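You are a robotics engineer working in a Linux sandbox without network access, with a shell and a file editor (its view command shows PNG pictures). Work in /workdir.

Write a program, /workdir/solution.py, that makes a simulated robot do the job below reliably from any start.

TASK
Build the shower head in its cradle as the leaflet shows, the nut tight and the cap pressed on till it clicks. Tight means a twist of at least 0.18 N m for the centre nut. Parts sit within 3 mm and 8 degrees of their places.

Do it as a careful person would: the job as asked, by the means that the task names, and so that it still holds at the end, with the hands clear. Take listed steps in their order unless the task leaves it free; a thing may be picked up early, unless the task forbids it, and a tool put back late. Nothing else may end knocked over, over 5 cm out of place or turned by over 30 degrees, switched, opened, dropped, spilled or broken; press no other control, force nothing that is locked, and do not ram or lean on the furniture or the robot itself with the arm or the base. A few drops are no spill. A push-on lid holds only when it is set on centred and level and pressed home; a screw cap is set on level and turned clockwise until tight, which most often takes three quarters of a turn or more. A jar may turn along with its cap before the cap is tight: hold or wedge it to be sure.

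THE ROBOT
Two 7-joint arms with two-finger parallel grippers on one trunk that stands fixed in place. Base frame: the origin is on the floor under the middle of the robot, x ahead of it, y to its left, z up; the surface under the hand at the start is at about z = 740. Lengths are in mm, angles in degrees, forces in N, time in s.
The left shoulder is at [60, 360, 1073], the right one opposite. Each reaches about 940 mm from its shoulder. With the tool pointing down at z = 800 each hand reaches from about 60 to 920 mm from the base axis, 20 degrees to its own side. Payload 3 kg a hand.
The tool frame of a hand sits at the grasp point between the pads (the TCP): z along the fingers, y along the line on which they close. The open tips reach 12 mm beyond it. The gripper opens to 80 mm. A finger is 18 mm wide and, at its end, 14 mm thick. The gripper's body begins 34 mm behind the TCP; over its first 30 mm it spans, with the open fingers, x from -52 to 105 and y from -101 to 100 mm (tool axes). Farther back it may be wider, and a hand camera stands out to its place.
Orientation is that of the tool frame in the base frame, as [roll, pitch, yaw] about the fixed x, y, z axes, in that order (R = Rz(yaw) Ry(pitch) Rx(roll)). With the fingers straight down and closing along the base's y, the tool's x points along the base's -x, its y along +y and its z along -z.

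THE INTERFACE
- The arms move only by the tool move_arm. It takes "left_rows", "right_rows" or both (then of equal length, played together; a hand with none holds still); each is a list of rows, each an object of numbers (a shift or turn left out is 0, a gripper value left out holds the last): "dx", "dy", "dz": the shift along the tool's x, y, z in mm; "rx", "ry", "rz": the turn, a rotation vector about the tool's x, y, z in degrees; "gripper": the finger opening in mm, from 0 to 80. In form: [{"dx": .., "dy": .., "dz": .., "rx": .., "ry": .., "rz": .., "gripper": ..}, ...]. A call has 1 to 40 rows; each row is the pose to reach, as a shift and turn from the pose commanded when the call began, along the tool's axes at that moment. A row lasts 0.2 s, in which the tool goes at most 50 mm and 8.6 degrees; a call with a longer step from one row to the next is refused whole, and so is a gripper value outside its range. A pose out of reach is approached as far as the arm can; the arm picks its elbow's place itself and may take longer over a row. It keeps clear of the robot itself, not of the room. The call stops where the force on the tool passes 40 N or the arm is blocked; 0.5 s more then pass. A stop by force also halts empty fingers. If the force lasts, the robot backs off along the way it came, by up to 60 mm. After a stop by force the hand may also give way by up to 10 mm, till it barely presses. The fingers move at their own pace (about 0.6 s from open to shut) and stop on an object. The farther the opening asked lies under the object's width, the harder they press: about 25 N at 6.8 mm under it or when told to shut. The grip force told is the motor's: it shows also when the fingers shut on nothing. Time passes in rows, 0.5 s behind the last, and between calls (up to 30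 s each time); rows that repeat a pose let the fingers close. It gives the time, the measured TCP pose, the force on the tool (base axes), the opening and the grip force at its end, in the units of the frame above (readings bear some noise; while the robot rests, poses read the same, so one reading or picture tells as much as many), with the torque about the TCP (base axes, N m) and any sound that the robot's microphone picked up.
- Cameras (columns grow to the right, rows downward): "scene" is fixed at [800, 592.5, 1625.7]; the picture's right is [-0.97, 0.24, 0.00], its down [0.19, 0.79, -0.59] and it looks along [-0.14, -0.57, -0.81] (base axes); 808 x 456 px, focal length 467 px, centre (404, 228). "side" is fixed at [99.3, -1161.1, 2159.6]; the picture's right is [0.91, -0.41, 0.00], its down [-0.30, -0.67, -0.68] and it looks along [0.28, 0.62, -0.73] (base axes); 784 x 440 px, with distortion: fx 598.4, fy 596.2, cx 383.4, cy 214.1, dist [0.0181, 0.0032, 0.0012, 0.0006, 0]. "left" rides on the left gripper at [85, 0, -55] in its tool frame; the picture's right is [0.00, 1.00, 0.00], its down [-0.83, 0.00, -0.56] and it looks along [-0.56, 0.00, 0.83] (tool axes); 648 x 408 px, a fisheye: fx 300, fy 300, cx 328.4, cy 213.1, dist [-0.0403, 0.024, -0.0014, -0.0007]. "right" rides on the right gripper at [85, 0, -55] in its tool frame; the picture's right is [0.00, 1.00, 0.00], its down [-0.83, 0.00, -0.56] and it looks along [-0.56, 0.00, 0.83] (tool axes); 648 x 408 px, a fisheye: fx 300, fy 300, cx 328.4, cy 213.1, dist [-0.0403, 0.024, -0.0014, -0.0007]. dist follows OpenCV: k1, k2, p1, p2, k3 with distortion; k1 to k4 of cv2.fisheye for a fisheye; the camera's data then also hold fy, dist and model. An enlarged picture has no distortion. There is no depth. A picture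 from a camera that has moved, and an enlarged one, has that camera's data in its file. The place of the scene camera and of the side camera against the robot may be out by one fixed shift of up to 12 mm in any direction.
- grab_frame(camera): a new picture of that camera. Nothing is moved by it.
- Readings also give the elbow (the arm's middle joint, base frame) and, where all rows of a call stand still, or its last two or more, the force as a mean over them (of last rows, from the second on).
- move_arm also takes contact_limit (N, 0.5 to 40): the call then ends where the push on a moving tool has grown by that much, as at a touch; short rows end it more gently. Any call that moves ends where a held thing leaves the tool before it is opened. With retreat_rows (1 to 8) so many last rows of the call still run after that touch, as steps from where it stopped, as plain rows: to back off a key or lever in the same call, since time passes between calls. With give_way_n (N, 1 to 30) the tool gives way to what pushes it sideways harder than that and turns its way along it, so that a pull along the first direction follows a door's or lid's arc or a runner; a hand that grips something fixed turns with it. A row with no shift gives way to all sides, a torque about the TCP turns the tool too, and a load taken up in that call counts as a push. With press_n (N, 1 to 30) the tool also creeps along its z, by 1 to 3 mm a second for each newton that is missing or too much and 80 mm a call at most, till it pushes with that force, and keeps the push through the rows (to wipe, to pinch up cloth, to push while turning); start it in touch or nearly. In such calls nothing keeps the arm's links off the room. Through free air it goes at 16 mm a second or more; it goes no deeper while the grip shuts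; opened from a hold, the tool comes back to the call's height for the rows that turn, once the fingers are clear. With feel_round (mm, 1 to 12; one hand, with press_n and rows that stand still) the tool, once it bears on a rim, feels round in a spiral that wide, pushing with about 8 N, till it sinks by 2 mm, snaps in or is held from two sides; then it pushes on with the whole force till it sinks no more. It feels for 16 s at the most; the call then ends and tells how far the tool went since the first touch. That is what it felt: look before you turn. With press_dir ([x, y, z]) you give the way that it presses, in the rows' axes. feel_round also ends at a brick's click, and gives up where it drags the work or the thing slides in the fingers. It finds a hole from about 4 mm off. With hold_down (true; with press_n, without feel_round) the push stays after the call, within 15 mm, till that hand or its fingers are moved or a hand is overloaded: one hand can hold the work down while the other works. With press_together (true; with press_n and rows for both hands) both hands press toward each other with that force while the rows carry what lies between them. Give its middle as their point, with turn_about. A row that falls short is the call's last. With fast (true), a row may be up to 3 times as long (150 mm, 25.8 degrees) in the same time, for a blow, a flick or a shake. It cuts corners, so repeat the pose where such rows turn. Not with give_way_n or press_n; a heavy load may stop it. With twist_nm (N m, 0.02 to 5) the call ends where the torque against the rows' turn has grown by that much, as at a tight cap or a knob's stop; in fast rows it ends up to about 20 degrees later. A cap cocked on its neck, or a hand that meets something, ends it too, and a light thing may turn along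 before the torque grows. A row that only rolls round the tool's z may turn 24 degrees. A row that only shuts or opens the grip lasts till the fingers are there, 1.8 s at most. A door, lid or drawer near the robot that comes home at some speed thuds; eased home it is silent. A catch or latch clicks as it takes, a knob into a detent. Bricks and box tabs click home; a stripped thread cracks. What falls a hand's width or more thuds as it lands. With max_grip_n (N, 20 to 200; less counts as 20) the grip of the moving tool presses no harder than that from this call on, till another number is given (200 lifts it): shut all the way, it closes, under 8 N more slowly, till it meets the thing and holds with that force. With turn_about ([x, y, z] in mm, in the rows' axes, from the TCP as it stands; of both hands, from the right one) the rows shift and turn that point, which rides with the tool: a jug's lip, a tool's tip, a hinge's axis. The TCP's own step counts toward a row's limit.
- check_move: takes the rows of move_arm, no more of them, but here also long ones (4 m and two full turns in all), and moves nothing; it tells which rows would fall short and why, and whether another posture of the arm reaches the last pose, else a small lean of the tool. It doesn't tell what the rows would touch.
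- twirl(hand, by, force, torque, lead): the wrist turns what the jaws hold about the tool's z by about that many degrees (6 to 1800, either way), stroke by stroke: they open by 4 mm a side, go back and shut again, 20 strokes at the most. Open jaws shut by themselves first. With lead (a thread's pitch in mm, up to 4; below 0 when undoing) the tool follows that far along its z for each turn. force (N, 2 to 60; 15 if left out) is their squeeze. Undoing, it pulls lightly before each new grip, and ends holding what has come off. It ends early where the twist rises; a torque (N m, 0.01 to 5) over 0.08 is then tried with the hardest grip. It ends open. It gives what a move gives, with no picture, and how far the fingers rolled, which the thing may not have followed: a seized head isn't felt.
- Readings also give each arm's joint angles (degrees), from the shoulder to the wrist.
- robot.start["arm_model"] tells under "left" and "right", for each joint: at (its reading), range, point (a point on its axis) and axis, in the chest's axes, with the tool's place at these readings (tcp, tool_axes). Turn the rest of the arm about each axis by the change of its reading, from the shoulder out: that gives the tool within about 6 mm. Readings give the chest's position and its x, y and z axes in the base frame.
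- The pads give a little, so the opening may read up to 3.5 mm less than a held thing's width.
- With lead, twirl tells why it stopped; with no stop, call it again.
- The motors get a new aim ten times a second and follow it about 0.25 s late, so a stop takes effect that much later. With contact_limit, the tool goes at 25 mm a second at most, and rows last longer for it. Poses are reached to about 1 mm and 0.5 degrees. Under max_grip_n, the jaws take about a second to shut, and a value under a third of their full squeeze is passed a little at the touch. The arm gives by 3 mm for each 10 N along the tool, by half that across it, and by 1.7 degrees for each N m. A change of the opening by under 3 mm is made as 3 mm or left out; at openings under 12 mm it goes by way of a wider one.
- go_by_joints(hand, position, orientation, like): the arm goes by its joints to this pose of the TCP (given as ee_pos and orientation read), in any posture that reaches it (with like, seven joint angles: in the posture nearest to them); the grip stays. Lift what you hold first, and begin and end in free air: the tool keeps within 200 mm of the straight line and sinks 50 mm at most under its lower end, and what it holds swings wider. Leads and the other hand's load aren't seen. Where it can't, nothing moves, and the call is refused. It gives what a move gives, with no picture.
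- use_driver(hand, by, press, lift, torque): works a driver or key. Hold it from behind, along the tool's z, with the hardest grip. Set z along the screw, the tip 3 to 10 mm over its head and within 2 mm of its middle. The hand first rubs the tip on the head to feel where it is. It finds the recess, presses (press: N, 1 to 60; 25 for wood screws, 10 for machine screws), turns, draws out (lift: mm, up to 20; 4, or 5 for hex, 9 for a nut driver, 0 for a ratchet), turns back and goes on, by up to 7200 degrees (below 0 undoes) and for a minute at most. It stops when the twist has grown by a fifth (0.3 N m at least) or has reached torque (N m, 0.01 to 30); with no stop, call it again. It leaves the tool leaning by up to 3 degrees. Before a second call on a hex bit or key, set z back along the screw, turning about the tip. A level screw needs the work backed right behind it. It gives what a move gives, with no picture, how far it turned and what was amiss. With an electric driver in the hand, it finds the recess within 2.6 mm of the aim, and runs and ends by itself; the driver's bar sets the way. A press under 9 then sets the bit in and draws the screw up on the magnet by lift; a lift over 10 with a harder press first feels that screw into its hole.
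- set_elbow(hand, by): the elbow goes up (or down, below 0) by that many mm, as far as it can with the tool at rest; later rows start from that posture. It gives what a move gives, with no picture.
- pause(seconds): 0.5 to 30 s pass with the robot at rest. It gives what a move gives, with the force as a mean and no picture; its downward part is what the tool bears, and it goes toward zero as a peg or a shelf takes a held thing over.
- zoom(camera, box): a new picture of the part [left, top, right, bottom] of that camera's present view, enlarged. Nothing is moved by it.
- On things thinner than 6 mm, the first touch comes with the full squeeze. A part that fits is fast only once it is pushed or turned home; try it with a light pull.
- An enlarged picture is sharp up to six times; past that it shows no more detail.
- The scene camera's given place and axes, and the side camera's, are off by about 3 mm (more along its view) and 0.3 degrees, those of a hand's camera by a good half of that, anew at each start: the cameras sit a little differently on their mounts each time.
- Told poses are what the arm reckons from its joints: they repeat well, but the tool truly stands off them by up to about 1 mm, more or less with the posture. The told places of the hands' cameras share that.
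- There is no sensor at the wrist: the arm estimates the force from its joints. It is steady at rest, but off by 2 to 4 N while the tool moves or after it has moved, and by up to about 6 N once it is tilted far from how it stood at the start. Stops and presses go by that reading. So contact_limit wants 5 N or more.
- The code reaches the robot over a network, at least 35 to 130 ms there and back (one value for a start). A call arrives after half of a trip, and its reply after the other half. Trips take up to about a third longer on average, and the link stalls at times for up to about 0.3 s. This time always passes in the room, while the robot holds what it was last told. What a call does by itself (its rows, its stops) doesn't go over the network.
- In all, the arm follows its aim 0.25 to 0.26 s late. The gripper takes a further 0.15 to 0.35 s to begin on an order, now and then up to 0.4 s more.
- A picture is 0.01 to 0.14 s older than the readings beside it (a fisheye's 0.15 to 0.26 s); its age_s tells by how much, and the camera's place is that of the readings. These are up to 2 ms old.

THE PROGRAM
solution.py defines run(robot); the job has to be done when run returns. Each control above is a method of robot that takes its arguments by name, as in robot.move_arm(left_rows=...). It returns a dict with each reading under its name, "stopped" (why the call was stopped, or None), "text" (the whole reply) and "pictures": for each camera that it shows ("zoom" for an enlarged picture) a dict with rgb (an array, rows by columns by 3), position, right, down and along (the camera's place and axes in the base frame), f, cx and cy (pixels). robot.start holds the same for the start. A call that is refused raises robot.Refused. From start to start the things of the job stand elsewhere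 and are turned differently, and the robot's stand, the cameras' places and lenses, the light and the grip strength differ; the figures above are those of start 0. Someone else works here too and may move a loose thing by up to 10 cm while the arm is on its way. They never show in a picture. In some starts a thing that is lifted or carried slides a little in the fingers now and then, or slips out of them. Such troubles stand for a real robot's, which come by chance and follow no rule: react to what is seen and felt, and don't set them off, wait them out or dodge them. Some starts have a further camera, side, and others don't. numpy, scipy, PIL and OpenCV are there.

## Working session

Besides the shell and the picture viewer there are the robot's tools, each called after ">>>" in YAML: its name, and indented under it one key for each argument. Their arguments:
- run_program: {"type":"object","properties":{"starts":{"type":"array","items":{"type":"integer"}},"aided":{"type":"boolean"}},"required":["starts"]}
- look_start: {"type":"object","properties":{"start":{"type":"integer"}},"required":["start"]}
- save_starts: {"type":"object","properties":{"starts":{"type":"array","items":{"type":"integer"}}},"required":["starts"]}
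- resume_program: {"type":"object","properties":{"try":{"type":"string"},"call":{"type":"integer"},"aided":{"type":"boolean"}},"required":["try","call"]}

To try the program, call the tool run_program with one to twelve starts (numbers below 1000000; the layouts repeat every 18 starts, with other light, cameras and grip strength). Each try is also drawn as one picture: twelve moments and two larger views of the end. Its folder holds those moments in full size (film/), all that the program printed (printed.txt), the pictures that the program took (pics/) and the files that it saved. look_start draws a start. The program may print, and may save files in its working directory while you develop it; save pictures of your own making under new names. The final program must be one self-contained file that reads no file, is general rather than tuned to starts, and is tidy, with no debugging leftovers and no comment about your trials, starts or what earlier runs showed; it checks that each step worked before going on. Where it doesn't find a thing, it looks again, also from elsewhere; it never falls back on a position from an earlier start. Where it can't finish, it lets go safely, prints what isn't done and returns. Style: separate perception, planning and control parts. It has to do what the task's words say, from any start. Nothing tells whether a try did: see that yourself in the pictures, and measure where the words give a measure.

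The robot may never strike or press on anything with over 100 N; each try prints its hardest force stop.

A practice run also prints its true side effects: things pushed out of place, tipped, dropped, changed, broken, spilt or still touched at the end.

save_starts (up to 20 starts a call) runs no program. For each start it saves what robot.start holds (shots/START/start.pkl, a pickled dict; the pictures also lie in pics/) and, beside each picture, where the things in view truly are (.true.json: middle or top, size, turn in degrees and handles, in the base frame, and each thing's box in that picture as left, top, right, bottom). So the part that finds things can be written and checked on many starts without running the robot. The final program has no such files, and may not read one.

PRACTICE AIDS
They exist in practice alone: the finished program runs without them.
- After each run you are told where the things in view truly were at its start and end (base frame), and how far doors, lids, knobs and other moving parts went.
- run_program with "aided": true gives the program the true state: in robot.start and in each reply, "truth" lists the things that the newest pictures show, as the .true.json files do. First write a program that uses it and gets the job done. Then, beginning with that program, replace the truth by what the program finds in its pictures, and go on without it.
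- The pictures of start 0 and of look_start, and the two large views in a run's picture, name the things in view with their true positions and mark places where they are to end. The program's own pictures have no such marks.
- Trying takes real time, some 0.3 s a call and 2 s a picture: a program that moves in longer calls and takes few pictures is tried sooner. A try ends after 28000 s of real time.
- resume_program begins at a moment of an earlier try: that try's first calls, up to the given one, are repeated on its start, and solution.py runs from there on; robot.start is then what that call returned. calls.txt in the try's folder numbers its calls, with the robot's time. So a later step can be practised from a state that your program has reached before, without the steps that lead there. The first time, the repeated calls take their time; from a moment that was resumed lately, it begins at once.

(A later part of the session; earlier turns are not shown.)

>>> run_program:
  starts: [0,1,2,3,4,5,6,7,8,9,10,11]

```text
start 0: the program ran to its end; ended at 28 s after 19 calls; force stops 0; side effects: none; picture: runs/005_start0/film.png
truly, at the start (base frame, mm): white strainer middle [442.0, -160.0, 744.0], turned -35.0 degrees; flow limiter middle [535.0, -279.0, 744.0], turned 124.0 degrees; rubber seal middle [585.0, 195.0, 753.0], turned -90.0 degrees; pod carrier middle [769.0, 183.0, 757.0], turned 177.0 degrees; rain pod middle [633.0, -140.0, 750.0], turned -41.0 degrees; mist pod middle [695.0, -151.0, 750.0], turned 25.0 degrees; rain pod middle [529.0, -50.0, 750.0], turned -95.0 degrees; mist pod middle [799.0, -56.0, 750.0], turned -168.0 degrees; rain pod middle [534.0, -179.0, 750.0], turned -86.0 degrees; mist pod middle [854.0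, -237.0, 750.0], turned -92.0 degrees; pulse turbine middle [500.0, -365.0, 745.0], turned -149.0 degrees; spray face middle [710.0, -369.0, 750.0], turned 166.0 degrees; centre nut middle [481.0, 69.0, 746.0], turned -39.0 degrees; trim cap middle [734.0, 359.0, 748.0], turned -24.0 degrees; shower housing middle [650.0, 0.0, 796.0], turned -90.0 degrees
truly, at the end (base frame, mm): white strainer middle [442.0, -160.0, 744.0], turned -35.0 degrees; flow limiter middle [535.0, -279.0, 744.0], turned 124.0 degrees; rubber seal middle [585.0, 195.0, 753.0], turned -90.0 degrees; pod carrier middle [769.0, 183.0, 757.0], turned 177.0 degrees; rain pod middle [633.0, -140.0, 750.0], turned -41.0 degrees; mist pod middle [695.0, -151.0, 750.0], turned 25.0 degrees; rain pod middle [529.0, -50.0, 750.0], turned -95.0 degrees; mist pod middle [799.0, -56.0, 750.0], turned -168.0 degrees; rain pod middle [534.0, -179.0, 750.0], turned -86.0 degrees; mist pod middle [854.0, -237.0, 750.0], turned -92.0 degrees; pulse turbine middle [500.0, -365.0, 745.0], turned -149.0 degrees; spray face middle [710.0, -369.0, 750.0], turned 166.0 degrees; centre nut middle [481.0, 69.0, 746.0], turned -39.0 degrees; trim cap middle [734.0, 359.0, 748.0], turned -24.0 degrees
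left to [ 400  450 1100] at [ 399.4  449.7 1099.1] [-179.9, 0.0, -180.0] None [0.6, -0.3, 1.3] 80.0 t 2.0 []
right to [ 560 -380 1040] at [ 560.1 -380.8 1040. ] [-179.9, -18.1, -179.8] None [-0.4, 0.8, -1.9] 80.0 t 3.8 []
right to [ 560  -60 1040] at [ 561.4  -59.  1040.2] [179.9, -18.0, 180.0] None [-0.7, 0.8, -0.1] 80.0 t 6.5 []
right to [ 760 -380 1040] at [ 759.  -381.1 1041.2] [-179.7, -8.1, 179.9] None [-1.7, 0.3, 0.1] 80.0 t 9.4 []
right to [ 730 -120 1040] at [ 730.1 -119.4 1040.3] [179.8, -8.0, 179.9] None [-0.1, 0.2, -1.5] 80.0 t 11.7 []
right to [ 400 -450 1100] at [ 399.2 -450.  1098.6] [-180.0, 0.3, 179.8] None [-1.5, -1.7, -1.5] 80.0 t 14.7 []
left to [ 560  380 1040] at [ 560.4  379.5 1040.1] [179.7, -17.9, -179.7] None [2.7, 0.5, 0.9] 80.0 t 16.7 []
left to [ 560   60 1040] at [ 558.6   60.8 1041.5] [-179.7, -18.2, 179.6] None [0.4, -1.0, 0.9] 80.0 t 19.4 []
left to [ 760  380 1040] at [ 759.6  380.6 1040.8] [179.9, -7.9, -179.7] None [2.4, 1.0, 0.5] 80.0 t 22.3 []
left to [ 730  120 1040] at [ 729.2  119.7 1040.4] [179.9, -7.9, 179.9] None [0.1, 1.1, 1.2] 80.0 t 24.6 []
left to [ 400  450 1100] at [ 400.5  451.1 1099.2] [-179.7, 0.0, 179.8] None [2.4, -0.6, 0.6] 80.0 t 27.9 []

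start 1: the program ran to its end; ended at 29 s after 19 calls; force stops 0; side effects: none; picture: runs/005_start1/film.png
truly, at the start (base frame, mm): white strainer middle [513.0, 79.0, 744.0], turned -133.0 degrees; flow limiter middle [862.0, 55.0, 744.0], turned 107.0 degrees; rubber seal middle [585.0, 195.0, 753.0], turned -90.0 degrees; pod carrier middle [749.0, 291.0, 759.0], turned -90.0 degrees; rain pod middle [631.0, -188.0, 750.0], turned 95.0 degrees; mist pod middle [557.0, -328.0, 750.0], turned -21.0 degrees; rain pod middle [558.0, -446.0, 750.0], turned -66.0 degrees; mist pod middle [484.0, -216.0, 750.0], turned -108.0 degrees; rain pod middle [784.0, 8.0, 750.0], turned -40.0 degrees; mist pod middle [521.0, -97.0, 750.0], turned -112.0 degrees; pulse turbine middle [889.0, -362.0, 745.0], turned -94.0 degrees; spray face middle [761.0, -263.0, 758.0], turned 97.0 degrees; trim cap middle [573.0, 379.0, 748.0], turned -136.0 degrees; shower housing middle [650.0, 0.0, 796.0], turned -90.0 degrees
truly, at the end (base frame, mm): white strainer middle [513.0, 79.0, 744.0], turned -133.0 degrees; flow limiter middle [862.0, 55.0, 744.0], turned 107.0 degrees; rubber seal middle [585.0, 195.0, 753.0], turned -90.0 degrees; pod carrier middle [749.0, 291.0, 759.0], turned -90.0 degrees; rain pod middle [631.0, -188.0, 750.0], turned 95.0 degrees; mist pod middle [557.0, -328.0, 750.0], turned -21.0 degrees; rain pod middle [558.0, -446.0, 750.0], turned -66.0 degrees; mist pod middle [484.0, -216.0, 750.0], turned -108.0 degrees; rain pod middle [784.0, 8.0, 750.0], turned -40.0 degrees; mist pod middle [521.0, -97.0, 750.0], turned -112.0 degrees; pulse turbine middle [889.0, -362.0, 745.0], turned -94.0 degrees; spray face middle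 [761.0, -263.0, 758.0], turned 97.0 degrees; trim cap middle [573.0, 379.0, 748.0], turned -136.0 degrees
left to [ 400  450 1100] at [ 399.4  449.8 1099.6] [-180.0, 0.0, -180.0] None [-0.8, -2.5, 0.2] 79.9 t 2.0 []
right to [ 560 -380 1040] at [ 559.8 -380.3 1039.8] [-180.0, -17.8, -179.9] None [-0.8, -2.0, 1.0] 79.9 t 4.1 []
right to [ 560  -60 1040] at [ 560.6  -59.5 1040.6] [180.0, -18.3, 180.0] None [0.4, -0.5, -0.1] 79.9 t 6.9 []
right to [ 760 -380 1040] at [ 759.8 -381.  1039.6] [180.0, -7.8, 179.9] None [1.2, -0.7, 1.4] 79.9 t 9.8 []
right to [ 730 -120 1040] at [ 730.1 -119.4 1039.9] [180.0, -7.8, 179.9] None [-0.7, -1.0, 1.1] 79.9 t 12.1 []
right to [ 400 -450 1100] at [ 400.5 -450.8 1102.3] [179.9, -0.4, -179.7] None [0.7, -1.2, 3.4] 79.9 t 15.3 []
left to [ 560  380 1040] at [ 560.6  380.2 1040.3] [-179.7, -18.0, 179.9] None [-1.6, -1.1, -0.8] 79.9 t 17.3 []
left to [ 560   60 1040] at [ 560.    59.5 1038.6] [179.8, -18.0, -179.8] None [-0.1, -0.9, 0.5] 79.9 t 20.0 []
left to [ 760  380 1040] at [ 760.5  380.6 1040.1] [-180.0, -7.9, 179.9] None [0.8, -2.4, -1.4] 79.9 t 23.1 []
left to [ 730  120 1040] at [ 729.9  119.2 1040.1] [179.9, -7.9, 179.9] None [0.9, -1.5, -1.7] 79.9 t 25.5 []
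left to [ 400  450 1100] at [ 400.1  449.5 1100.9] [-179.9, -0.2, 179.9] None [-0.7, -3.0, -1.0] 79.9 t 28.6 []

start 2: the program ran to its end; ended at 28 s after 19 calls; force stops 0; side effects: none; picture: runs/005_start2/film.png
truly, at the start (base frame, mm): white strainer middle [446.0, 104.0, 744.0], turned -146.0 degrees; flow limiter middle [474.0, -266.0, 744.0], turned 49.0 degrees; rubber seal middle [585.0, 245.0, 753.0], turned -90.0 degrees; pod carrier middle [629.0, 433.0, 747.0], turned -12.0 degrees; rain pod middle [623.0, -64.0, 750.0], turned 2.0 degrees; mist pod middle [380.0, -64.0, 750.0], turned -56.0 degrees; rain pod middle [517.0, -16.0, 750.0], turned -180.0 degrees; mist pod middle [799.0, 35.0, 750.0], turned 22.0 degrees; rain pod middle [536.0, -92.0, 750.0], turned 87.0 degrees; mist pod middle [732.0, -63.0, 750.0], turned -167.0 degrees; pulse turbine middle [802.0, -60.0, 745.0], turned 177.0 degrees; spray face middle [677.0, -332.0, 750.0], turned 154.0 degrees; centre nut middle [532.0, 30.0, 746.0], turned 10.0 degrees; trim cap middle [760.0, 338.0, 748.0], turned 2.0 degrees; shower housing middle [650.0, 50.0, 796.0], turned -90.0 degrees
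truly, at the end (base frame, mm): white strainer middle [446.0, 104.0, 744.0], turned -146.0 degrees; flow limiter middle [474.0, -266.0, 744.0], turned 49.0 degrees; rubber seal middle [585.0, 245.0, 753.0], turned -90.0 degrees; pod carrier middle [629.0, 433.0, 747.0], turned -12.0 degrees; rain pod middle [623.0, -64.0, 750.0], turned 2.0 degrees; mist pod middle [380.0, -64.0, 750.0], turned -56.0 degrees; rain pod middle [517.0, -16.0, 750.0], turned -180.0 degrees; mist pod middle [799.0, 35.0, 750.0], turned 22.0 degrees; rain pod middle [536.0, -92.0, 750.0], turned 87.0 degrees; mist pod middle [732.0, -63.0, 750.0], turned -167.0 degrees; pulse turbine middle [802.0, -60.0, 745.0], turned 177.0 degrees; spray face middle [677.0, -332.0, 750.0], turned 154.0 degrees; centre nut middle [532.0, 30.0, 746.0], turned 10.0 degrees; trim cap middle [760.0, 338.0, 748.0], turned 2.0 degrees
left to [ 400  450 1100] at [ 400.1  450.4 1100.5] [-179.9, 0.1, -180.0] None [-0.3, -0.1, 0.2] 79.9 t 2.0 []
right to [ 560 -380 1040] at [ 559.6 -380.8 1039.7] [179.9, -17.8, -179.9] None [-0.9, 0.2, 1.2] 79.9 t 4.5 []
right to [ 560  -60 1040] at [ 560.2  -59.2 1039.5] [-179.9, -18.3, 179.8] None [-0.7, 0.0, 1.0] 79.9 t 7.2 []
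right to [ 760 -380 1040] at [ 760.5 -380.3 1040.4] [-179.9, -8.1, -179.7] None [-1.7, 0.3, 0.4] 79.9 t 10.0 []
right to [ 730 -120 1040] at [ 731.3 -119.2 1040.8] [179.7, -7.8, 179.9] None [-0.1, -0.7, 0.3] 79.9 t 12.4 []
right to [ 400 -450 1100] at [ 399.3 -449.5 1101. ] [-179.7, -0.2, -180.0] None [-0.6, 0.4, 1.1] 79.9 t 15.4 []
left to [ 560  380 1040] at [ 559.8  379.8 1039.1] [179.9, -18.3, -179.7] None [-1.2, -0.4, -1.0] 79.9 t 17.4 []
left to [ 560   60 1040] at [ 558.    60.3 1040. ] [179.9, -17.8, 179.9] None [0.1, -0.5, -0.2] 79.9 t 20.0 []
left to [ 760  380 1040] at [ 761.2  380.  1039.8] [-179.9, -8.2, 179.8] None [-1.3, -0.1, 0.2] 79.9 t 22.9 []
left to [ 730  120 1040] at [ 730.3  119.1 1039.3] [180.0, -7.7, -179.9] None [-0.7, -0.7, 0.3] 79.9 t 25.1 []
left to [ 400  450 1100] at [ 399.9  450.7 1101. ] [-179.8, 0.0, 179.9] None [-1.2, -1.5, 0.8] 79.9 t 28.1 []

start 3: the program ran to its end; ended at 29 s after 19 calls; force stops 0; side effects: none; picture: runs/005_start3/film.png
truly, at the start (base frame, mm): white strainer middle [819.0, -40.0, 744.0], turned -58.0 degrees; flow limiter middle [615.0, -166.0, 744.0], turned 70.0 degrees; rubber seal middle [585.0, 195.0, 753.0], turned -90.0 degrees; pod carrier middle [765.0, 195.0, 757.0], turned -90.0 degrees; rain pod middle [462.0, -309.0, 750.0], turned 161.0 degrees; mist pod middle [517.0, -429.0, 750.0], turned 17.0 degrees; rain pod middle [538.0, -127.0, 750.0], turned -49.0 degrees; mist pod middle [595.0, -408.0, 750.0], turned 124.0 degrees; rain pod middle [459.0, -190.0, 750.0], turned -110.0 degrees; mist pod middle [833.0, -386.0, 750.0], turned -84.0 degrees; pulse turbine middle [601.0, -255.0, 745.0], turned -149.0 degrees; spray face middle [676.0, -229.0, 760.0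], turned -109.0 degrees; centre nut middle [760.0, 334.0, 746.0], turned -166.0 degrees; trim cap middle [689.0, 332.0, 748.0], turned 27.0 degrees; shower housing middle [650.0, 0.0, 796.0], turned -90.0 degrees
truly, at the end (base frame, mm): white strainer middle [819.0, -40.0, 744.0], turned -58.0 degrees; flow limiter middle [615.0, -166.0, 744.0], turned 70.0 degrees; rubber seal middle [585.0, 195.0, 753.0], turned -90.0 degrees; pod carrier middle [765.0, 195.0, 757.0], turned -90.0 degrees; rain pod middle [462.0, -309.0, 750.0], turned 161.0 degrees; mist pod middle [517.0, -429.0, 750.0], turned 17.0 degrees; rain pod middle [538.0, -127.0, 750.0], turned -49.0 degrees; mist pod middle [595.0, -408.0, 750.0], turned 124.0 degrees; rain pod middle [459.0, -190.0, 750.0], turned -110.0 degrees; mist pod middle [833.0, -386.0, 750.0], turned -84.0 degrees; pulse turbine middle [601.0, -255.0, 745.0], turned -149.0 degrees; spray face middle [676.0, -229.0, 760.0], turned -109.0 degrees; centre nut middle [760.0, 334.0, 746.0], turned -166.0 degrees; trim cap middle [689.0, 332.0, 748.0], turned 27.0 degrees
left to [ 400  450 1100] at [ 400.5  450.  1100.4] [-180.0, 0.0, 180.0] None [0.1, -0.2, -0.5] 80.1 t 2.9 []
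right to [ 560 -380 1040] at [ 559.6 -380.1 1040.3] [-180.0, -18.1, 179.8] None [0.2, -0.4, 1.7] 80.1 t 4.7 []
right to [ 560  -60 1040] at [ 558.7  -60.  1039.5] [179.9, -17.8, -179.7] None [-1.4, 1.2, 2.0] 80.1 t 7.3 []
right to [ 760 -380 1040] at [ 759.9 -380.3 1040.5] [-179.8, -8.3, 179.8] None [-0.1, 1.4, 1.1] 80.1 t 10.1 []
right to [ 730 -120 1040] at [ 729.7 -120.  1039.7] [179.9, -7.9, -179.9] None [-1.6, 2.3, 1.4] 80.1 t 12.3 []
right to [ 400 -450 1100] at [ 399.6 -450.2 1099.8] [179.9, 0.1, -179.9] None [1.1, 1.3, 1.3] 80.1 t 15.4 []
left to [ 560  380 1040] at [ 559.8  380.  1039.9] [-179.9, -17.9, 179.8] None [1.2, 0.8, 0.0] 80.1 t 17.5 []
left to [ 560   60 1040] at [ 560.8   59.5 1039. ] [179.8, -18.0, 180.0] None [0.7, 0.7, -0.4] 80.1 t 20.9 []
left to [ 760  380 1040] at [ 758.7  381.5 1039.3] [-179.9, -8.3, 180.0] None [1.4, 0.7, -1.5] 80.1 t 23.7 []
left to [ 730  120 1040] at [ 730.8  119.  1039.1] [180.0, -7.9, -179.8] None [0.8, 0.9, 0.7] 80.1 t 25.9 []
left to [ 400  450 1100] at [ 399.7  450.6 1099.6] [-179.7, 0.2, 179.9] None [1.3, -0.2, 1.2] 80.1 t 28.9 []

start 4: the program ran to its end; ended at 29 s after 19 calls; force stops 0; side effects: none; picture: runs/005_start4/film.png
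truly, at the start (base frame, mm): white strainer middle [482.0, -38.0, 744.0], turned 130.0 degrees; flow limiter middle [490.0, -136.0, 744.0], turned 71.0 degrees; rubber seal middle [585.0, 95.0, 753.0], turned -90.0 degrees; pod carrier middle [765.0, 95.0, 757.0], turned -90.0 degrees; rain pod middle [812.0, -67.0, 750.0], turned -172.0 degrees; mist pod middle [409.0, -145.0, 750.0], turned 60.0 degrees; rain pod middle [543.0, -335.0, 750.0], turned -9.0 degrees; mist pod middle [669.0, -344.0, 750.0], turned 104.0 degrees; rain pod middle [596.0, -295.0, 750.0], turned -92.0 degrees; mist pod middle [569.0, -474.0, 750.0], turned -162.0 degrees; pulse turbine middle [742.0, -482.0, 745.0], turned -177.0 degrees; spray face middle [820.0, -436.0, 755.0], turned -154.0 degrees; centre nut middle [628.0, 327.0, 746.0], turned 142.0 degrees; trim cap middle [760.0, -13.0, 748.0], turned -2.0 degrees; shower housing middle [650.0, -100.0, 796.0], turned -90.0 degrees
truly, at the end (base frame, mm): white strainer middle [482.0, -38.0, 744.0], turned 130.0 degrees; flow limiter middle [490.0, -136.0, 744.0], turned 71.0 degrees; rubber seal middle [585.0, 95.0, 753.0], turned -90.0 degrees; pod carrier middle [765.0, 95.0, 757.0], turned -90.0 degrees; rain pod middle [812.0, -67.0, 750.0], turned -172.0 degrees; mist pod middle [409.0, -145.0, 750.0], turned 60.0 degrees; rain pod middle [543.0, -335.0, 750.0], turned -9.0 degrees; mist pod middle [669.0, -344.0, 750.0], turned 104.0 degrees; rain pod middle [596.0, -295.0, 750.0], turned -92.0 degrees; mist pod middle [569.0, -474.0, 750.0], turned -162.0 degrees; pulse turbine middle [742.0, -482.0, 745.0], turned -177.0 degrees; spray face middle [820.0, -436.0, 755.0], turned -154.0 degrees; centre nut middle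 [628.0, 327.0, 746.0], turned 142.0 degrees; trim cap middle [760.0, -13.0, 748.0], turned -2.0 degrees
left to [ 400  450 1100] at [ 399.5  449.7 1099.9] [180.0, 0.0, -179.9] None [0.5, -0.8, -1.0] 80.1 t 3.0 []
right to [ 560 -380 1040] at [ 560.3 -380.4 1039.9] [179.8, -18.0, -179.7] None [0.1, 1.0, -1.7] 80.1 t 4.6 []
right to [ 560  -60 1040] at [ 560.9  -59.3 1038.1] [-179.8, -18.0, 179.9] None [1.2, -0.5, -1.6] 80.1 t 7.3 []
right to [ 760 -380 1040] at [ 758.6 -381.2 1041.2] [-179.9, -8.0, 179.6] None [2.0, 0.2, -0.9] 80.1 t 10.2 []
right to [ 730 -120 1040] at [ 729.6 -120.  1039.9] [-180.0, -8.1, -180.0] None [-0.5, 0.5, -1.0] 80.1 t 12.5 []
right to [ 400 -450 1100] at [ 400.4 -450.9 1099.3] [179.9, 0.1, -179.8] None [-2.0, -0.9, -2.5] 80.1 t 15.8 []
left to [ 560  380 1040] at [ 560.4  379.5 1039.5] [-179.9, -18.0, 179.9] None [0.0, -0.4, -0.3] 80.1 t 17.9 []
left to [ 560   60 1040] at [ 559.6   60.  1039.8] [179.9, -18.0, 180.0] None [-0.7, -0.8, -0.4] 80.1 t 20.8 []
left to [ 760  380 1040] at [ 760.   381.1 1040.5] [179.9, -8.1, 180.0] None [-0.9, -0.3, -1.2] 80.1 t 23.7 []
left to [ 730  120 1040] at [ 730.1  118.4 1039.5] [-179.8, -7.8, 180.0] None [0.3, 0.0, 0.0] 80.1 t 26.0 []
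left to [ 400  450 1100] at [ 400.1  450.1 1101.4] [179.8, -0.3, 179.9] None [1.0, -1.0, 0.5] 80.1 t 29.1 []

start 5: the program ran to its end; ended at 28 s after 19 calls; force stops 0; side effects: none; picture: runs/005_start5/film.png
truly, at the start (base frame, mm): white strainer middle [619.0, -380.0, 744.0], turned 51.0 degrees; flow limiter middle [502.0, -338.0, 744.0], turned -59.0 degrees; rubber seal middle [585.0, 195.0, 753.0], turned -90.0 degrees; pod carrier middle [781.0, 185.0, 757.0], turned -70.0 degrees; rain pod middle [581.0, -312.0, 750.0], turned 44.0 degrees; mist pod middle [572.0, -111.0, 750.0], turned -14.0 degrees; rain pod middle [452.0, -139.0, 750.0], turned -26.0 degrees; mist pod middle [428.0, -1.0, 750.0], turned 149.0 degrees; rain pod middle [687.0, -477.0, 750.0], turned 75.0 degrees; mist pod middle [852.0, -37.0, 750.0], turned -37.0 degrees; pulse turbine middle [776.0, -87.0, 745.0], turned -20.0 degrees; spray face middle [829.0, -368.0, 750.0], turned -18.0 degrees; centre nut middle [770.0, 346.0, 746.0], turned 137.0 degrees; trim cap middle [677.0, 440.0, 748.0], turned -103.0 degrees; shower housing middle [650.0, 0.0, 796.0], turned -90.0 degrees
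truly, at the end (base frame, mm): white strainer middle [619.0, -380.0, 744.0], turned 51.0 degrees; flow limiter middle [502.0, -338.0, 744.0], turned -59.0 degrees; rubber seal middle [585.0, 195.0, 753.0], turned -90.0 degrees; pod carrier middle [781.0, 185.0, 757.0], turned -70.0 degrees; rain pod middle [581.0, -312.0, 750.0], turned 44.0 degrees; mist pod middle [572.0, -111.0, 750.0], turned -14.0 degrees; rain pod middle [452.0, -139.0, 750.0], turned -26.0 degrees; mist pod middle [428.0, -1.0, 750.0], turned 149.0 degrees; rain pod middle [687.0, -477.0, 750.0], turned 75.0 degrees; mist pod middle [852.0, -37.0, 750.0], turned -37.0 degrees; pulse turbine middle [776.0, -87.0, 745.0], turned -20.0 degrees; spray face middle [829.0, -368.0, 750.0], turned -18.0 degrees; centre nut middle [770.0, 346.0, 746.0], turned 137.0 degrees; trim cap middle [677.0, 440.0, 748.0], turned -103.0 degrees
left to [ 400  450 1100] at [ 399.6  449.5 1100. ] [-180.0, 0.1, 180.0] None [-0.5, 0.6, 0.2] 79.9 t 2.2 []
right to [ 560 -380 1040] at [ 559.7 -380.3 1040.7] [-179.9, -18.0, 179.9] None [1.0, -2.0, 1.8] 79.9 t 4.0 []
right to [ 560  -60 1040] at [ 559.5  -59.7 1040.4] [-179.9, -18.0, 179.9] None [-0.9, -0.7, 1.0] 79.9 t 6.7 []
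right to [ 760 -380 1040] at [ 760.6 -379.6 1038.4] [179.8, -8.0, -180.0] None [0.4, -0.1, 0.5] 79.9 t 9.5 []
right to [ 730 -120 1040] at [ 729.5 -120.1 1039.8] [179.9, -8.1, -179.7] None [0.3, -1.3, 1.2] 79.9 t 11.8 []
right to [ 400 -450 1100] at [ 399.1 -448.8 1099.4] [-179.9, -0.2, 180.0] None [-1.5, -0.7, 0.5] 79.9 t 15.0 []
left to [ 560  380 1040] at [ 560.7  379.5 1039. ] [179.9, -18.3, -180.0] None [-3.1, 2.3, -0.2] 79.9 t 17.0 []
left to [ 560   60 1040] at [ 559.3   60.6 1041.4] [-179.9, -17.9, -180.0] None [-0.6, 1.6, 1.6] 79.9 t 19.7 []
left to [ 760  380 1040] at [ 760.2  379.8 1040.6] [180.0, -7.9, -179.8] None [-0.8, 1.8, -0.1] 79.9 t 22.7 []
left to [ 730  120 1040] at [ 729.   120.4 1039.7] [180.0, -7.9, 179.9] None [-1.2, -0.2, -0.3] 79.9 t 25.0 []
left to [ 400  450 1100] at [ 400.9  450.7 1100.5] [-179.8, -0.1, -179.9] None [-1.4, 1.8, 1.8] 79.9 t 28.0 []

start 6: the program ran to its end; ended at 27 s after 19 calls; force stops 0; side effects: none; picture: runs/005_start6/film.png
truly, at the start (base frame, mm): white strainer middle [819.0, -71.0, 744.0], turned -149.0 degrees; flow limiter middle [774.0, -150.0, 744.0], turned -10.0 degrees; rubber seal middle [585.0, 95.0, 753.0], turned -90.0 degrees; pod carrier middle [765.0, 95.0, 757.0], turned -90.0 degrees; rain pod middle [476.0, -309.0, 750.0], turned 81.0 degrees; mist pod middle [545.0, -401.0, 750.0], turned 159.0 degrees; rain pod middle [636.0, -335.0, 750.0], turned 56.0 degrees; mist pod middle [560.0, -532.0, 750.0], turned -45.0 degrees; rain pod middle [603.0, -253.0, 750.0], turned -75.0 degrees; mist pod middle [552.0, -268.0, 750.0], turned 10.0 degrees; pulse turbine middle [932.0, -351.0, 745.0], turned -95.0 degrees; spray face middle [749.0, -472.0, 750.0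], turned -92.0 degrees; centre nut middle [516.0, 267.0, 746.0], turned 46.0 degrees; trim cap middle [679.0, 249.0, 748.0], turned -114.0 degrees; shower housing middle [650.0, -100.0, 796.0], turned -90.0 degrees
truly, at the end (base frame, mm): white strainer middle [819.0, -71.0, 744.0], turned -149.0 degrees; flow limiter middle [774.0, -150.0, 744.0], turned -10.0 degrees; rubber seal middle [585.0, 95.0, 753.0], turned -90.0 degrees; pod carrier middle [765.0, 95.0, 757.0], turned -90.0 degrees; rain pod middle [476.0, -309.0, 750.0], turned 81.0 degrees; mist pod middle [545.0, -401.0, 750.0], turned 159.0 degrees; rain pod middle [636.0, -335.0, 750.0], turned 56.0 degrees; mist pod middle [560.0, -532.0, 750.0], turned -45.0 degrees; rain pod middle [603.0, -253.0, 750.0], turned -75.0 degrees; mist pod middle [552.0, -268.0, 750.0], turned 10.0 degrees; pulse turbine middle [932.0, -351.0, 745.0], turned -95.0 degrees; spray face middle [749.0, -472.0, 750.0], turned -92.0 degrees; centre nut middle [516.0, 267.0, 746.0], turned 46.0 degrees; trim cap middle [679.0, 249.0, 748.0], turned -114.0 degrees
left to [ 400  450 1100] at [ 400.1  449.5 1099.7] [-179.9, 0.1, 179.9] None [-0.3, -1.2, 0.1] 80.1 t 2.2 []
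right to [ 560 -380 1040] at [ 560.4 -379.9 1040.4] [-179.9, -18.0, -179.9] None [0.7, 1.4, 1.3] 80.1 t 3.7 []
right to [ 560  -60 1040] at [ 560.4  -60.2 1039.8] [179.9, -18.0, -179.9] None [0.3, 1.0, -0.1] 80.1 t 6.3 []
right to [ 760 -380 1040] at [ 758.6 -381.1 1040. ] [-180.0, -8.2, -180.0] None [0.8, 1.2, 0.1] 80.1 t 9.1 []
right to [ 730 -120 1040] at [ 730.6 -119.2 1040.1] [179.8, -7.6, 179.9] None [0.7, 0.7, 1.4] 80.1 t 11.3 []
right to [ 400 -450 1100] at [ 399.9 -449.7 1102.3] [-180.0, -0.5, 180.0] None [0.7, 1.5, 0.8] 80.1 t 14.5 []
left to [ 560  380 1040] at [ 560.7  379.9 1039.1] [179.9, -18.1, -180.0] None [0.7, -1.3, 0.3] 80.1 t 16.5 []
left to [ 560   60 1040] at [ 559.6   60.  1040.7] [179.9, -18.1, -180.0] None [0.5, -0.4, -0.1] 80.1 t 19.1 []
left to [ 760  380 1040] at [ 759.6  381.2 1039.6] [180.0, -7.9, 179.9] None [0.1, -0.5, 1.1] 80.1 t 21.9 []
left to [ 730  120 1040] at [ 730.7  119.5 1040.6] [180.0, -8.0, -179.9] None [0.8, -0.2, 0.3] 80.1 t 24.1 []
left to [ 400  450 1100] at [ 399.5  450.1 1099.2] [-179.8, -0.1, 179.9] None [0.5, -0.6, 0.7] 80.1 t 27.3 []

start 7: the program ran to its end; ended at 28 s after 19 calls; force stops 0; side effects: none; picture: runs/005_start7/film.png
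truly, at the start (base frame, mm): white strainer middle [519.0, -63.0, 744.0], turned 106.0 degrees; flow limiter middle [791.0, -48.0, 744.0], turned -75.0 degrees; rubber seal middle [585.0, 195.0, 753.0], turned -90.0 degrees; pod carrier middle [765.0, 195.0, 757.0], turned -90.0 degrees; rain pod middle [597.0, -330.0, 750.0], turned -120.0 degrees; mist pod middle [637.0, -261.0, 750.0], turned -117.0 degrees; rain pod middle [534.0, -210.0, 750.0], turned 138.0 degrees; mist pod middle [518.0, -459.0, 750.0], turned -165.0 degrees; rain pod middle [442.0, -6.0, 750.0], turned 60.0 degrees; mist pod middle [474.0, -334.0, 750.0], turned 177.0 degrees; pulse turbine middle [389.0, -204.0, 745.0], turned 75.0 degrees; spray face middle [756.0, -471.0, 750.0], turned 63.0 degrees; centre nut middle [569.0, 392.0, 746.0], turned 65.0 degrees; trim cap middle [837.0, 405.0, 748.0], turned 64.0 degrees; shower housing middle [650.0, 0.0, 796.0], turned -90.0 degrees
truly, at the end (base frame, mm): white strainer middle [519.0, -63.0, 744.0], turned 106.0 degrees; flow limiter middle [791.0, -48.0, 744.0], turned -75.0 degrees; rubber seal middle [585.0, 195.0, 753.0], turned -90.0 degrees; pod carrier middle [765.0, 195.0, 757.0], turned -90.0 degrees; rain pod middle [597.0, -330.0, 750.0], turned -120.0 degrees; mist pod middle [637.0, -261.0, 750.0], turned -117.0 degrees; rain pod middle [534.0, -210.0, 750.0], turned 138.0 degrees; mist pod middle [518.0, -459.0, 750.0], turned -165.0 degrees; rain pod middle [442.0, -6.0, 750.0], turned 60.0 degrees; mist pod middle [474.0, -334.0, 750.0], turned 177.0 degrees; pulse turbine middle [389.0, -204.0, 745.0], turned 75.0 degrees; spray face middle [756.0, -471.0, 750.0], turned 63.0 degrees; centre nut middle [569.0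, 392.0, 746.0], turned 65.0 degrees; trim cap middle [837.0, 405.0, 748.0], turned 64.0 degrees
left to [ 400  450 1100] at [ 400.1  450.  1099.4] [180.0, 0.0, 180.0] None [0.6, -1.2, 0.2] 80.0 t 2.2 []
right to [ 560 -380 1040] at [ 559.6 -380.4 1039.9] [-180.0, -18.1, -179.9] None [-1.2, -0.7, -2.3] 80.0 t 4.2 []
right to [ 560  -60 1040] at [ 561.   -59.3 1039.7] [-180.0, -17.9, -179.9] None [-0.4, 0.3, -1.6] 80.0 t 6.9 []
right to [ 760 -380 1040] at [ 758.3 -381.1 1040.7] [180.0, -7.9, 179.9] None [0.5, 0.8, -0.7] 80.0 t 9.8 []
right to [ 730 -120 1040] at [ 730.9 -119.4 1039.9] [180.0, -8.0, 179.9] None [-0.3, 0.9, -1.0] 80.0 t 12.0 []
right to [ 400 -450 1100] at [ 399.6 -450.8 1100.1] [179.9, 0.0, -179.9] None [1.1, 0.2, 0.5] 80.0 t 15.2 []
left to [ 560  380 1040] at [ 560.5  379.2 1040.6] [179.9, -18.0, 179.9] None [-0.5, 1.7, 0.1] 80.0 t 17.1 []
left to [ 560   60 1040] at [ 560.2   60.6 1040.7] [179.9, -17.9, 179.9] None [-0.1, 1.3, 0.3] 80.0 t 19.8 []
left to [ 760  380 1040] at [ 758.1  381.  1038.8] [-179.8, -8.1, -179.9] None [-0.2, 1.6, -0.1] 80.0 t 22.6 []
left to [ 730  120 1040] at [ 731.1  120.  1039.3] [-179.9, -8.1, -179.9] None [1.0, 2.5, -0.6] 80.0 t 24.9 []
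left to [ 400  450 1100] at [ 399.2  449.7 1099.8] [179.9, 0.4, -180.0] None [0.3, 0.9, 0.7] 80.0 t 27.9 []

start 8: the program ran to its end; ended at 28 s after 19 calls; force stops 0; side effects: none; picture: runs/005_start8/film.png
truly, at the start (base frame, mm): white strainer middle [572.0, -40.0, 744.0], turned -88.0 degrees; flow limiter middle [468.0, -25.0, 744.0], turned -134.0 degrees; rubber seal middle [585.0, 295.0, 753.0], turned -90.0 degrees; pod carrier middle [765.0, 295.0, 757.0], turned -90.0 degrees; rain pod middle [575.0, -184.0, 750.0], turned 117.0 degrees; mist pod middle [473.0, 118.0, 750.0], turned -8.0 degrees; rain pod middle [635.0, -274.0, 750.0], turned -92.0 degrees; mist pod middle [417.0, 83.0, 750.0], turned 50.0 degrees; rain pod middle [630.0, -203.0, 750.0], turned -13.0 degrees; mist pod middle [721.0, -222.0, 750.0], turned 14.0 degrees; pulse turbine middle [839.0, -264.0, 745.0], turned -147.0 degrees; spray face middle [701.0, -79.0, 755.0], turned -90.0 degrees; centre nut middle [620.0, 432.0, 746.0], turned -142.0 degrees; trim cap middle [595.0, 549.0, 748.0], turned -133.0 degrees; shower housing middle [650.0, 100.0, 796.0], turned -90.0 degrees
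truly, at the end (base frame, mm): white strainer middle [572.0, -40.0, 744.0], turned -88.0 degrees; flow limiter middle [468.0, -25.0, 744.0], turned -134.0 degrees; rubber seal middle [585.0, 295.0, 753.0], turned -90.0 degrees; pod carrier middle [765.0, 295.0, 757.0], turned -90.0 degrees; rain pod middle [575.0, -184.0, 750.0], turned 117.0 degrees; mist pod middle [473.0, 118.0, 750.0], turned -8.0 degrees; rain pod middle [635.0, -274.0, 750.0], turned -92.0 degrees; mist pod middle [417.0, 83.0, 750.0], turned 50.0 degrees; rain pod middle [630.0, -203.0, 750.0], turned -13.0 degrees; mist pod middle [721.0, -222.0, 750.0], turned 14.0 degrees; pulse turbine middle [839.0, -264.0, 745.0], turned -147.0 degrees; spray face middle [701.0, -79.0, 755.0], turned -90.0 degrees; centre nut middle [620.0, 432.0, 746.0], turned -142.0 degrees; trim cap middle [595.0, 549.0, 748.0], turned -133.0 degrees
left to [ 400  450 1100] at [ 399.6  449.7 1099.9] [-180.0, 0.0, -179.9] None [1.2, 0.2, -0.5] 80.1 t 2.1 []
right to [ 560 -380 1040] at [ 559.9 -380.8 1040.8] [180.0, -18.1, 179.9] None [-0.4, -0.4, -0.9] 80.1 t 4.1 []
right to [ 560  -60 1040] at [ 559.3  -59.2 1038.7] [180.0, -18.1, 179.9] None [-0.1, -1.2, -0.2] 80.1 t 6.8 []
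right to [ 760 -380 1040] at [ 761.3 -380.  1041.6] [-179.9, -7.7, -179.7] None [0.0, -1.4, 0.5] 80.1 t 9.6 []
right to [ 730 -120 1040] at [ 730.8 -119.7 1040.5] [179.9, -8.2, -180.0] None [-0.4, 0.6, 0.3] 80.1 t 11.8 []
right to [ 400 -450 1100] at [ 398.8 -448.7 1099.1] [179.9, 0.2, 180.0] None [0.3, -1.0, 0.3] 80.1 t 14.9 []
left to [ 560  380 1040] at [ 560.7  378.9 1039.5] [179.9, -18.1, 179.7] None [0.2, -1.1, -0.9] 80.1 t 16.9 []
left to [ 560   60 1040] at [ 560.3   60.7 1040.8] [179.9, -18.1, 179.9] None [-0.4, -1.2, -0.3] 80.1 t 19.5 []
left to [ 760  380 1040] at [ 758.8  381.7 1040.3] [-179.7, -8.0, -179.8] None [-1.2, 0.7, -0.5] 80.1 t 22.3 []
left to [ 730  120 1040] at [ 730.6  119.2 1038.6] [179.9, -7.8, 180.0] None [0.6, 1.3, -1.5] 80.1 t 24.6 []
left to [ 400  450 1100] at [ 399.   450.  1100.1] [-179.9, 0.1, 180.0] None [0.7, -0.2, -0.8] 80.1 t 27.6 []

start 9: the program ran to its end; ended at 28 s after 19 calls; force stops 0; side effects: none; picture: runs/005_start9/film.png
truly, at the start (base frame, mm): white strainer middle [646.0, 80.0, 744.0], turned -114.0 degrees; flow limiter middle [532.0, -429.0, 744.0], turned -172.0 degrees; rubber seal middle [585.0, 145.0, 753.0], turned -90.0 degrees; pod carrier middle [774.0, 188.0, 757.0], turned 82.0 degrees; rain pod middle [487.0, -20.0, 750.0], turned -126.0 degrees; mist pod middle [740.0, -406.0, 750.0], turned 54.0 degrees; rain pod middle [411.0, -129.0, 750.0], turned 154.0 degrees; mist pod middle [564.0, -214.0, 750.0], turned -147.0 degrees; rain pod middle [522.0, -356.0, 750.0], turned 115.0 degrees; mist pod middle [515.0, -292.0, 750.0], turned -121.0 degrees; pulse turbine middle [642.0, -197.0, 745.0], turned -46.0 degrees; spray face middle [774.0, -270.0, 759.0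], turned -94.0 degrees; centre nut middle [627.0, 256.0, 746.0], turned 58.0 degrees; trim cap middle [501.0, 260.0, 748.0], turned 96.0 degrees; shower housing middle [650.0, -50.0, 796.0], turned -90.0 degrees
truly, at the end (base frame, mm): white strainer middle [646.0, 80.0, 744.0], turned -114.0 degrees; flow limiter middle [532.0, -429.0, 744.0], turned -172.0 degrees; rubber seal middle [585.0, 145.0, 753.0], turned -90.0 degrees; pod carrier middle [774.0, 188.0, 757.0], turned 82.0 degrees; rain pod middle [487.0, -20.0, 750.0], turned -126.0 degrees; mist pod middle [740.0, -406.0, 750.0], turned 54.0 degrees; rain pod middle [411.0, -129.0, 750.0], turned 154.0 degrees; mist pod middle [564.0, -214.0, 750.0], turned -147.0 degrees; rain pod middle [522.0, -356.0, 750.0], turned 115.0 degrees; mist pod middle [515.0, -292.0, 750.0], turned -121.0 degrees; pulse turbine middle [642.0, -197.0, 745.0], turned -46.0 degrees; spray face middle [774.0, -270.0, 759.0], turned -94.0 degrees; centre nut middle [627.0, 256.0, 746.0], turned 58.0 degrees; trim cap middle [501.0, 260.0, 748.0], turned 96.0 degrees
left to [ 400  450 1100] at [ 400.   449.2 1100.1] [180.0, 0.1, -180.0] None [0.4, 0.4, 0.2] 80.0 t 2.0 []
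right to [ 560 -380 1040] at [ 559.1 -380.3 1039.8] [-179.8, -17.9, 180.0] None [0.0, -1.2, -0.8] 80.0 t 4.0 []
right to [ 560  -60 1040] at [ 561.3  -60.  1040.8] [179.7, -18.0, -180.0] None [-0.6, -1.8, 1.2] 80.0 t 6.6 []
right to [ 760 -380 1040] at [ 760.6 -380.1 1040.7] [-179.9, -8.2, -179.8] None [-0.1, -1.6, -0.5] 80.0 t 9.4 []
right to [ 730 -120 1040] at [ 730.2 -119.6 1039.8] [180.0, -7.8, 179.9] None [1.0, 0.2, -1.6] 80.0 t 11.7 []
right to [ 400 -450 1100] at [ 399.6 -449.9 1100.5] [-180.0, -0.2, 179.8] None [0.9, 0.1, -1.1] 80.0 t 14.8 []
left to [ 560  380 1040] at [ 560.5  380.4 1039.5] [-180.0, -18.3, 179.8] None [0.6, 1.9, 2.1] 80.0 t 17.0 []
left to [ 560   60 1040] at [ 561.    60.1 1039.7] [-179.9, -17.8, 180.0] None [0.6, -0.1, 0.7] 80.0 t 19.6 []
left to [ 760  380 1040] at [ 758.4  381.1 1041. ] [-180.0, -7.9, -180.0] None [0.0, 2.2, 0.0] 80.0 t 22.4 []
left to [ 730  120 1040] at [ 731.2  119.3 1039.4] [-180.0, -7.9, -180.0] None [0.6, 0.0, -0.6] 80.0 t 24.8 []
left to [ 400  450 1100] at [ 399.1  449.3 1101.5] [-180.0, -0.3, -179.6] None [-1.9, -0.4, 0.0] 80.0 t 27.9 []

start 10: the program ran to its end; ended at 28 s after 19 calls; force stops 0; side effects: none; picture: runs/005_start10/film.png
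truly, at the start (base frame, mm): white strainer middle [641.0, 101.0, 744.0], turned -19.0 degrees; flow limiter middle [867.0, -30.0, 744.0], turned -170.0 degrees; rubber seal middle [585.0, 95.0, 753.0], turned -90.0 degrees; pod carrier middle [754.0, 147.0, 756.0], turned 92.0 degrees; rain pod middle [730.0, -469.0, 750.0], turned 142.0 degrees; mist pod middle [807.0, -459.0, 750.0], turned -131.0 degrees; rain pod middle [377.0, -339.0, 750.0], turned 171.0 degrees; mist pod middle [336.0, -258.0, 750.0], turned -59.0 degrees; rain pod middle [490.0, -15.0, 750.0], turned -88.0 degrees; mist pod middle [893.0, -469.0, 750.0], turned 14.0 degrees; pulse turbine middle [924.0, -332.0, 745.0], turned -107.0 degrees; spray face middle [782.0, -331.0, 757.0], turned -97.0 degrees; centre nut middle [639.0, 318.0, 746.0], turned -43.0 degrees; trim cap middle [607.0, 239.0, 748.0], turned 121.0 degrees; shower housing middle [650.0, -100.0, 796.0], turned -90.0 degrees
truly, at the end (base frame, mm): white strainer middle [641.0, 101.0, 744.0], turned -19.0 degrees; flow limiter middle [867.0, -30.0, 744.0], turned -170.0 degrees; rubber seal middle [585.0, 95.0, 753.0], turned -90.0 degrees; pod carrier middle [754.0, 147.0, 756.0], turned 92.0 degrees; rain pod middle [730.0, -469.0, 750.0], turned 142.0 degrees; mist pod middle [807.0, -459.0, 750.0], turned -131.0 degrees; rain pod middle [377.0, -339.0, 750.0], turned 171.0 degrees; mist pod middle [336.0, -258.0, 750.0], turned -59.0 degrees; rain pod middle [490.0, -15.0, 750.0], turned -88.0 degrees; mist pod middle [893.0, -469.0, 750.0], turned 14.0 degrees; pulse turbine middle [924.0, -332.0, 745.0], turned -107.0 degrees; spray face middle [782.0, -331.0, 757.0], turned -97.0 degrees; centre nut middle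 [639.0, 318.0, 746.0], turned -43.0 degrees; trim cap middle [607.0, 239.0, 748.0], turned 121.0 degrees
left to [ 400  450 1100] at [ 399.7  449.7 1100.2] [-179.8, 0.0, -179.7] None [1.8, 0.9, -1.0] 80.0 t 2.4 []
right to [ 560 -380 1040] at [ 559.9 -380.9 1039.8] [180.0, -18.0, 179.8] None [1.8, 1.4, 0.3] 80.0 t 4.2 []
right to [ 560  -60 1040] at [ 558.6  -59.4 1039.5] [-179.8, -18.0, -179.9] None [0.7, 1.6, 0.1] 80.0 t 6.9 []
right to [ 760 -380 1040] at [ 760.7 -380.1 1039.8] [179.6, -8.1, -179.8] None [0.2, 1.6, 0.2] 80.0 t 9.8 []
right to [ 730 -120 1040] at [ 730.  -119.6 1038.7] [180.0, -7.8, 180.0] None [1.7, 2.0, -1.3] 80.0 t 12.0 []
right to [ 400 -450 1100] at [ 399.6 -449.5 1101.6] [-179.9, 0.1, 179.9] None [1.2, 0.3, -1.8] 80.0 t 15.1 []
left to [ 560  380 1040] at [ 560.2  379.1 1039. ] [-180.0, -18.0, 179.7] None [-0.2, 0.0, -0.8] 80.0 t 17.1 []
left to [ 560   60 1040] at [ 560.1   60.1 1039.3] [179.8, -18.0, 179.8] None [0.9, 0.7, -1.8] 80.0 t 19.8 []
left to [ 760  380 1040] at [ 758.2  381.2 1040.2] [179.9, -7.9, -179.8] None [-0.8, 1.4, -1.8] 80.0 t 22.7 []
left to [ 730  120 1040] at [ 730.4  119.3 1040.2] [179.9, -7.9, -179.8] None [0.3, 1.1, -1.5] 80.0 t 24.9 []
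left to [ 400  450 1100] at [ 400.8  451.7 1100.5] [-179.7, 0.0, -180.0] None [0.4, 1.4, 0.1] 80.0 t 28.0 []

start 11: the program ran to its end; ended at 28 s after 19 calls; force stops 0; side effects: none; picture: runs/005_start11/film.png
truly, at the start (base frame, mm): white strainer middle [409.0, -50.0, 744.0], turned -7.0 degrees; flow limiter middle [517.0, -145.0, 744.0], turned -53.0 degrees; rubber seal middle [585.0, 198.0, 753.0], turned -91.0 degrees; pod carrier middle [765.0, 195.0, 757.0], turned -90.0 degrees; rain pod middle [588.0, -304.0, 750.0], turned -17.0 degrees; mist pod middle [513.0, -89.0, 750.0], turned 123.0 degrees; rain pod middle [358.0, -365.0, 750.0], turned -128.0 degrees; mist pod middle [478.0, -319.0, 750.0], turned -176.0 degrees; rain pod middle [613.0, -210.0, 750.0], turned 112.0 degrees; mist pod middle [507.0, -405.0, 750.0], turned -70.0 degrees; pulse turbine middle [694.0, -360.0, 745.0], turned -175.0 degrees; spray face middle [759.0, -272.0, 757.0], turned 28.0 degrees; centre nut middle [597.0, 335.0, 746.0], turned -5.0 degrees; trim cap middle [844.0, 317.0, 748.0], turned -60.0 degrees; shower housing middle [650.0, 0.0, 796.0], turned -90.0 degrees
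truly, at the end (base frame, mm): white strainer middle [409.0, -50.0, 744.0], turned -7.0 degrees; flow limiter middle [517.0, -145.0, 744.0], turned -53.0 degrees; rubber seal middle [585.0, 198.0, 753.0], turned -91.0 degrees; pod carrier middle [765.0, 195.0, 757.0], turned -90.0 degrees; rain pod middle [588.0, -304.0, 750.0], turned -17.0 degrees; mist pod middle [513.0, -89.0, 750.0], turned 123.0 degrees; rain pod middle [358.0, -365.0, 750.0], turned -128.0 degrees; mist pod middle [478.0, -319.0, 750.0], turned -176.0 degrees; rain pod middle [613.0, -210.0, 750.0], turned 112.0 degrees; mist pod middle [507.0, -405.0, 750.0], turned -70.0 degrees; pulse turbine middle [694.0, -360.0, 745.0], turned -175.0 degrees; spray face middle [759.0, -272.0, 757.0], turned 28.0 degrees; centre nut middle [597.0, 335.0, 746.0], turned -5.0 degrees; trim cap middle [844.0, 317.0, 748.0], turned -60.0 degrees
left to [ 400  450 1100] at [ 400.   450.5 1099.6] [-179.9, 0.1, 180.0] None [0.7, -0.4, 0.1] 79.9 t 2.2 []
right to [ 560 -380 1040] at [ 559.7 -380.6 1040. ] [180.0, -17.9, -179.9] None [-1.1, -1.0, -0.8] 79.9 t 4.2 []
right to [ 560  -60 1040] at [ 561.1  -59.3 1039.8] [179.8, -18.1, -179.9] None [-0.5, -1.1, 0.8] 79.9 t 6.9 []
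right to [ 760 -380 1040] at [ 759.5 -381.1 1041.1] [-179.9, -8.3, 180.0] None [-1.3, -0.2, 0.6] 79.9 t 9.8 []
right to [ 730 -120 1040] at [ 730.8 -119.4 1039.6] [-179.8, -7.7, 179.9] None [-1.6, -0.7, 0.8] 79.9 t 12.1 []
right to [ 400 -450 1100] at [ 398.9 -449.7 1099.6] [179.9, -0.3, 180.0] None [0.1, -1.4, 0.2] 79.9 t 15.2 []
left to [ 560  380 1040] at [ 559.9  379.5 1039.2] [179.9, -18.0, -179.8] None [1.3, 0.0, -0.5] 79.9 t 17.2 []
left to [ 560   60 1040] at [ 559.2   59.9 1040.8] [179.9, -18.0, 179.8] None [0.2, -0.2, 0.0] 79.9 t 19.9 []
left to [ 760  380 1040] at [ 759.4  380.9 1039.4] [179.8, -8.0, 179.9] None [0.5, -0.8, -0.2] 79.9 t 22.8 []
left to [ 730  120 1040] at [ 731.2  119.3 1041. ] [-179.6, -8.3, -179.9] None [1.5, -0.5, 0.3] 79.9 t 25.1 []
left to [ 400  450 1100] at [ 399.3  449.2 1099.7] [-180.0, 0.4, -180.0] None [0.0, -1.2, -1.4] 79.9 t 28.2 []
```

```bash
cd /workdir; sed -i "s/^        print(s.n,'to'.*$//" solution.py
```

```text
(no output)
```

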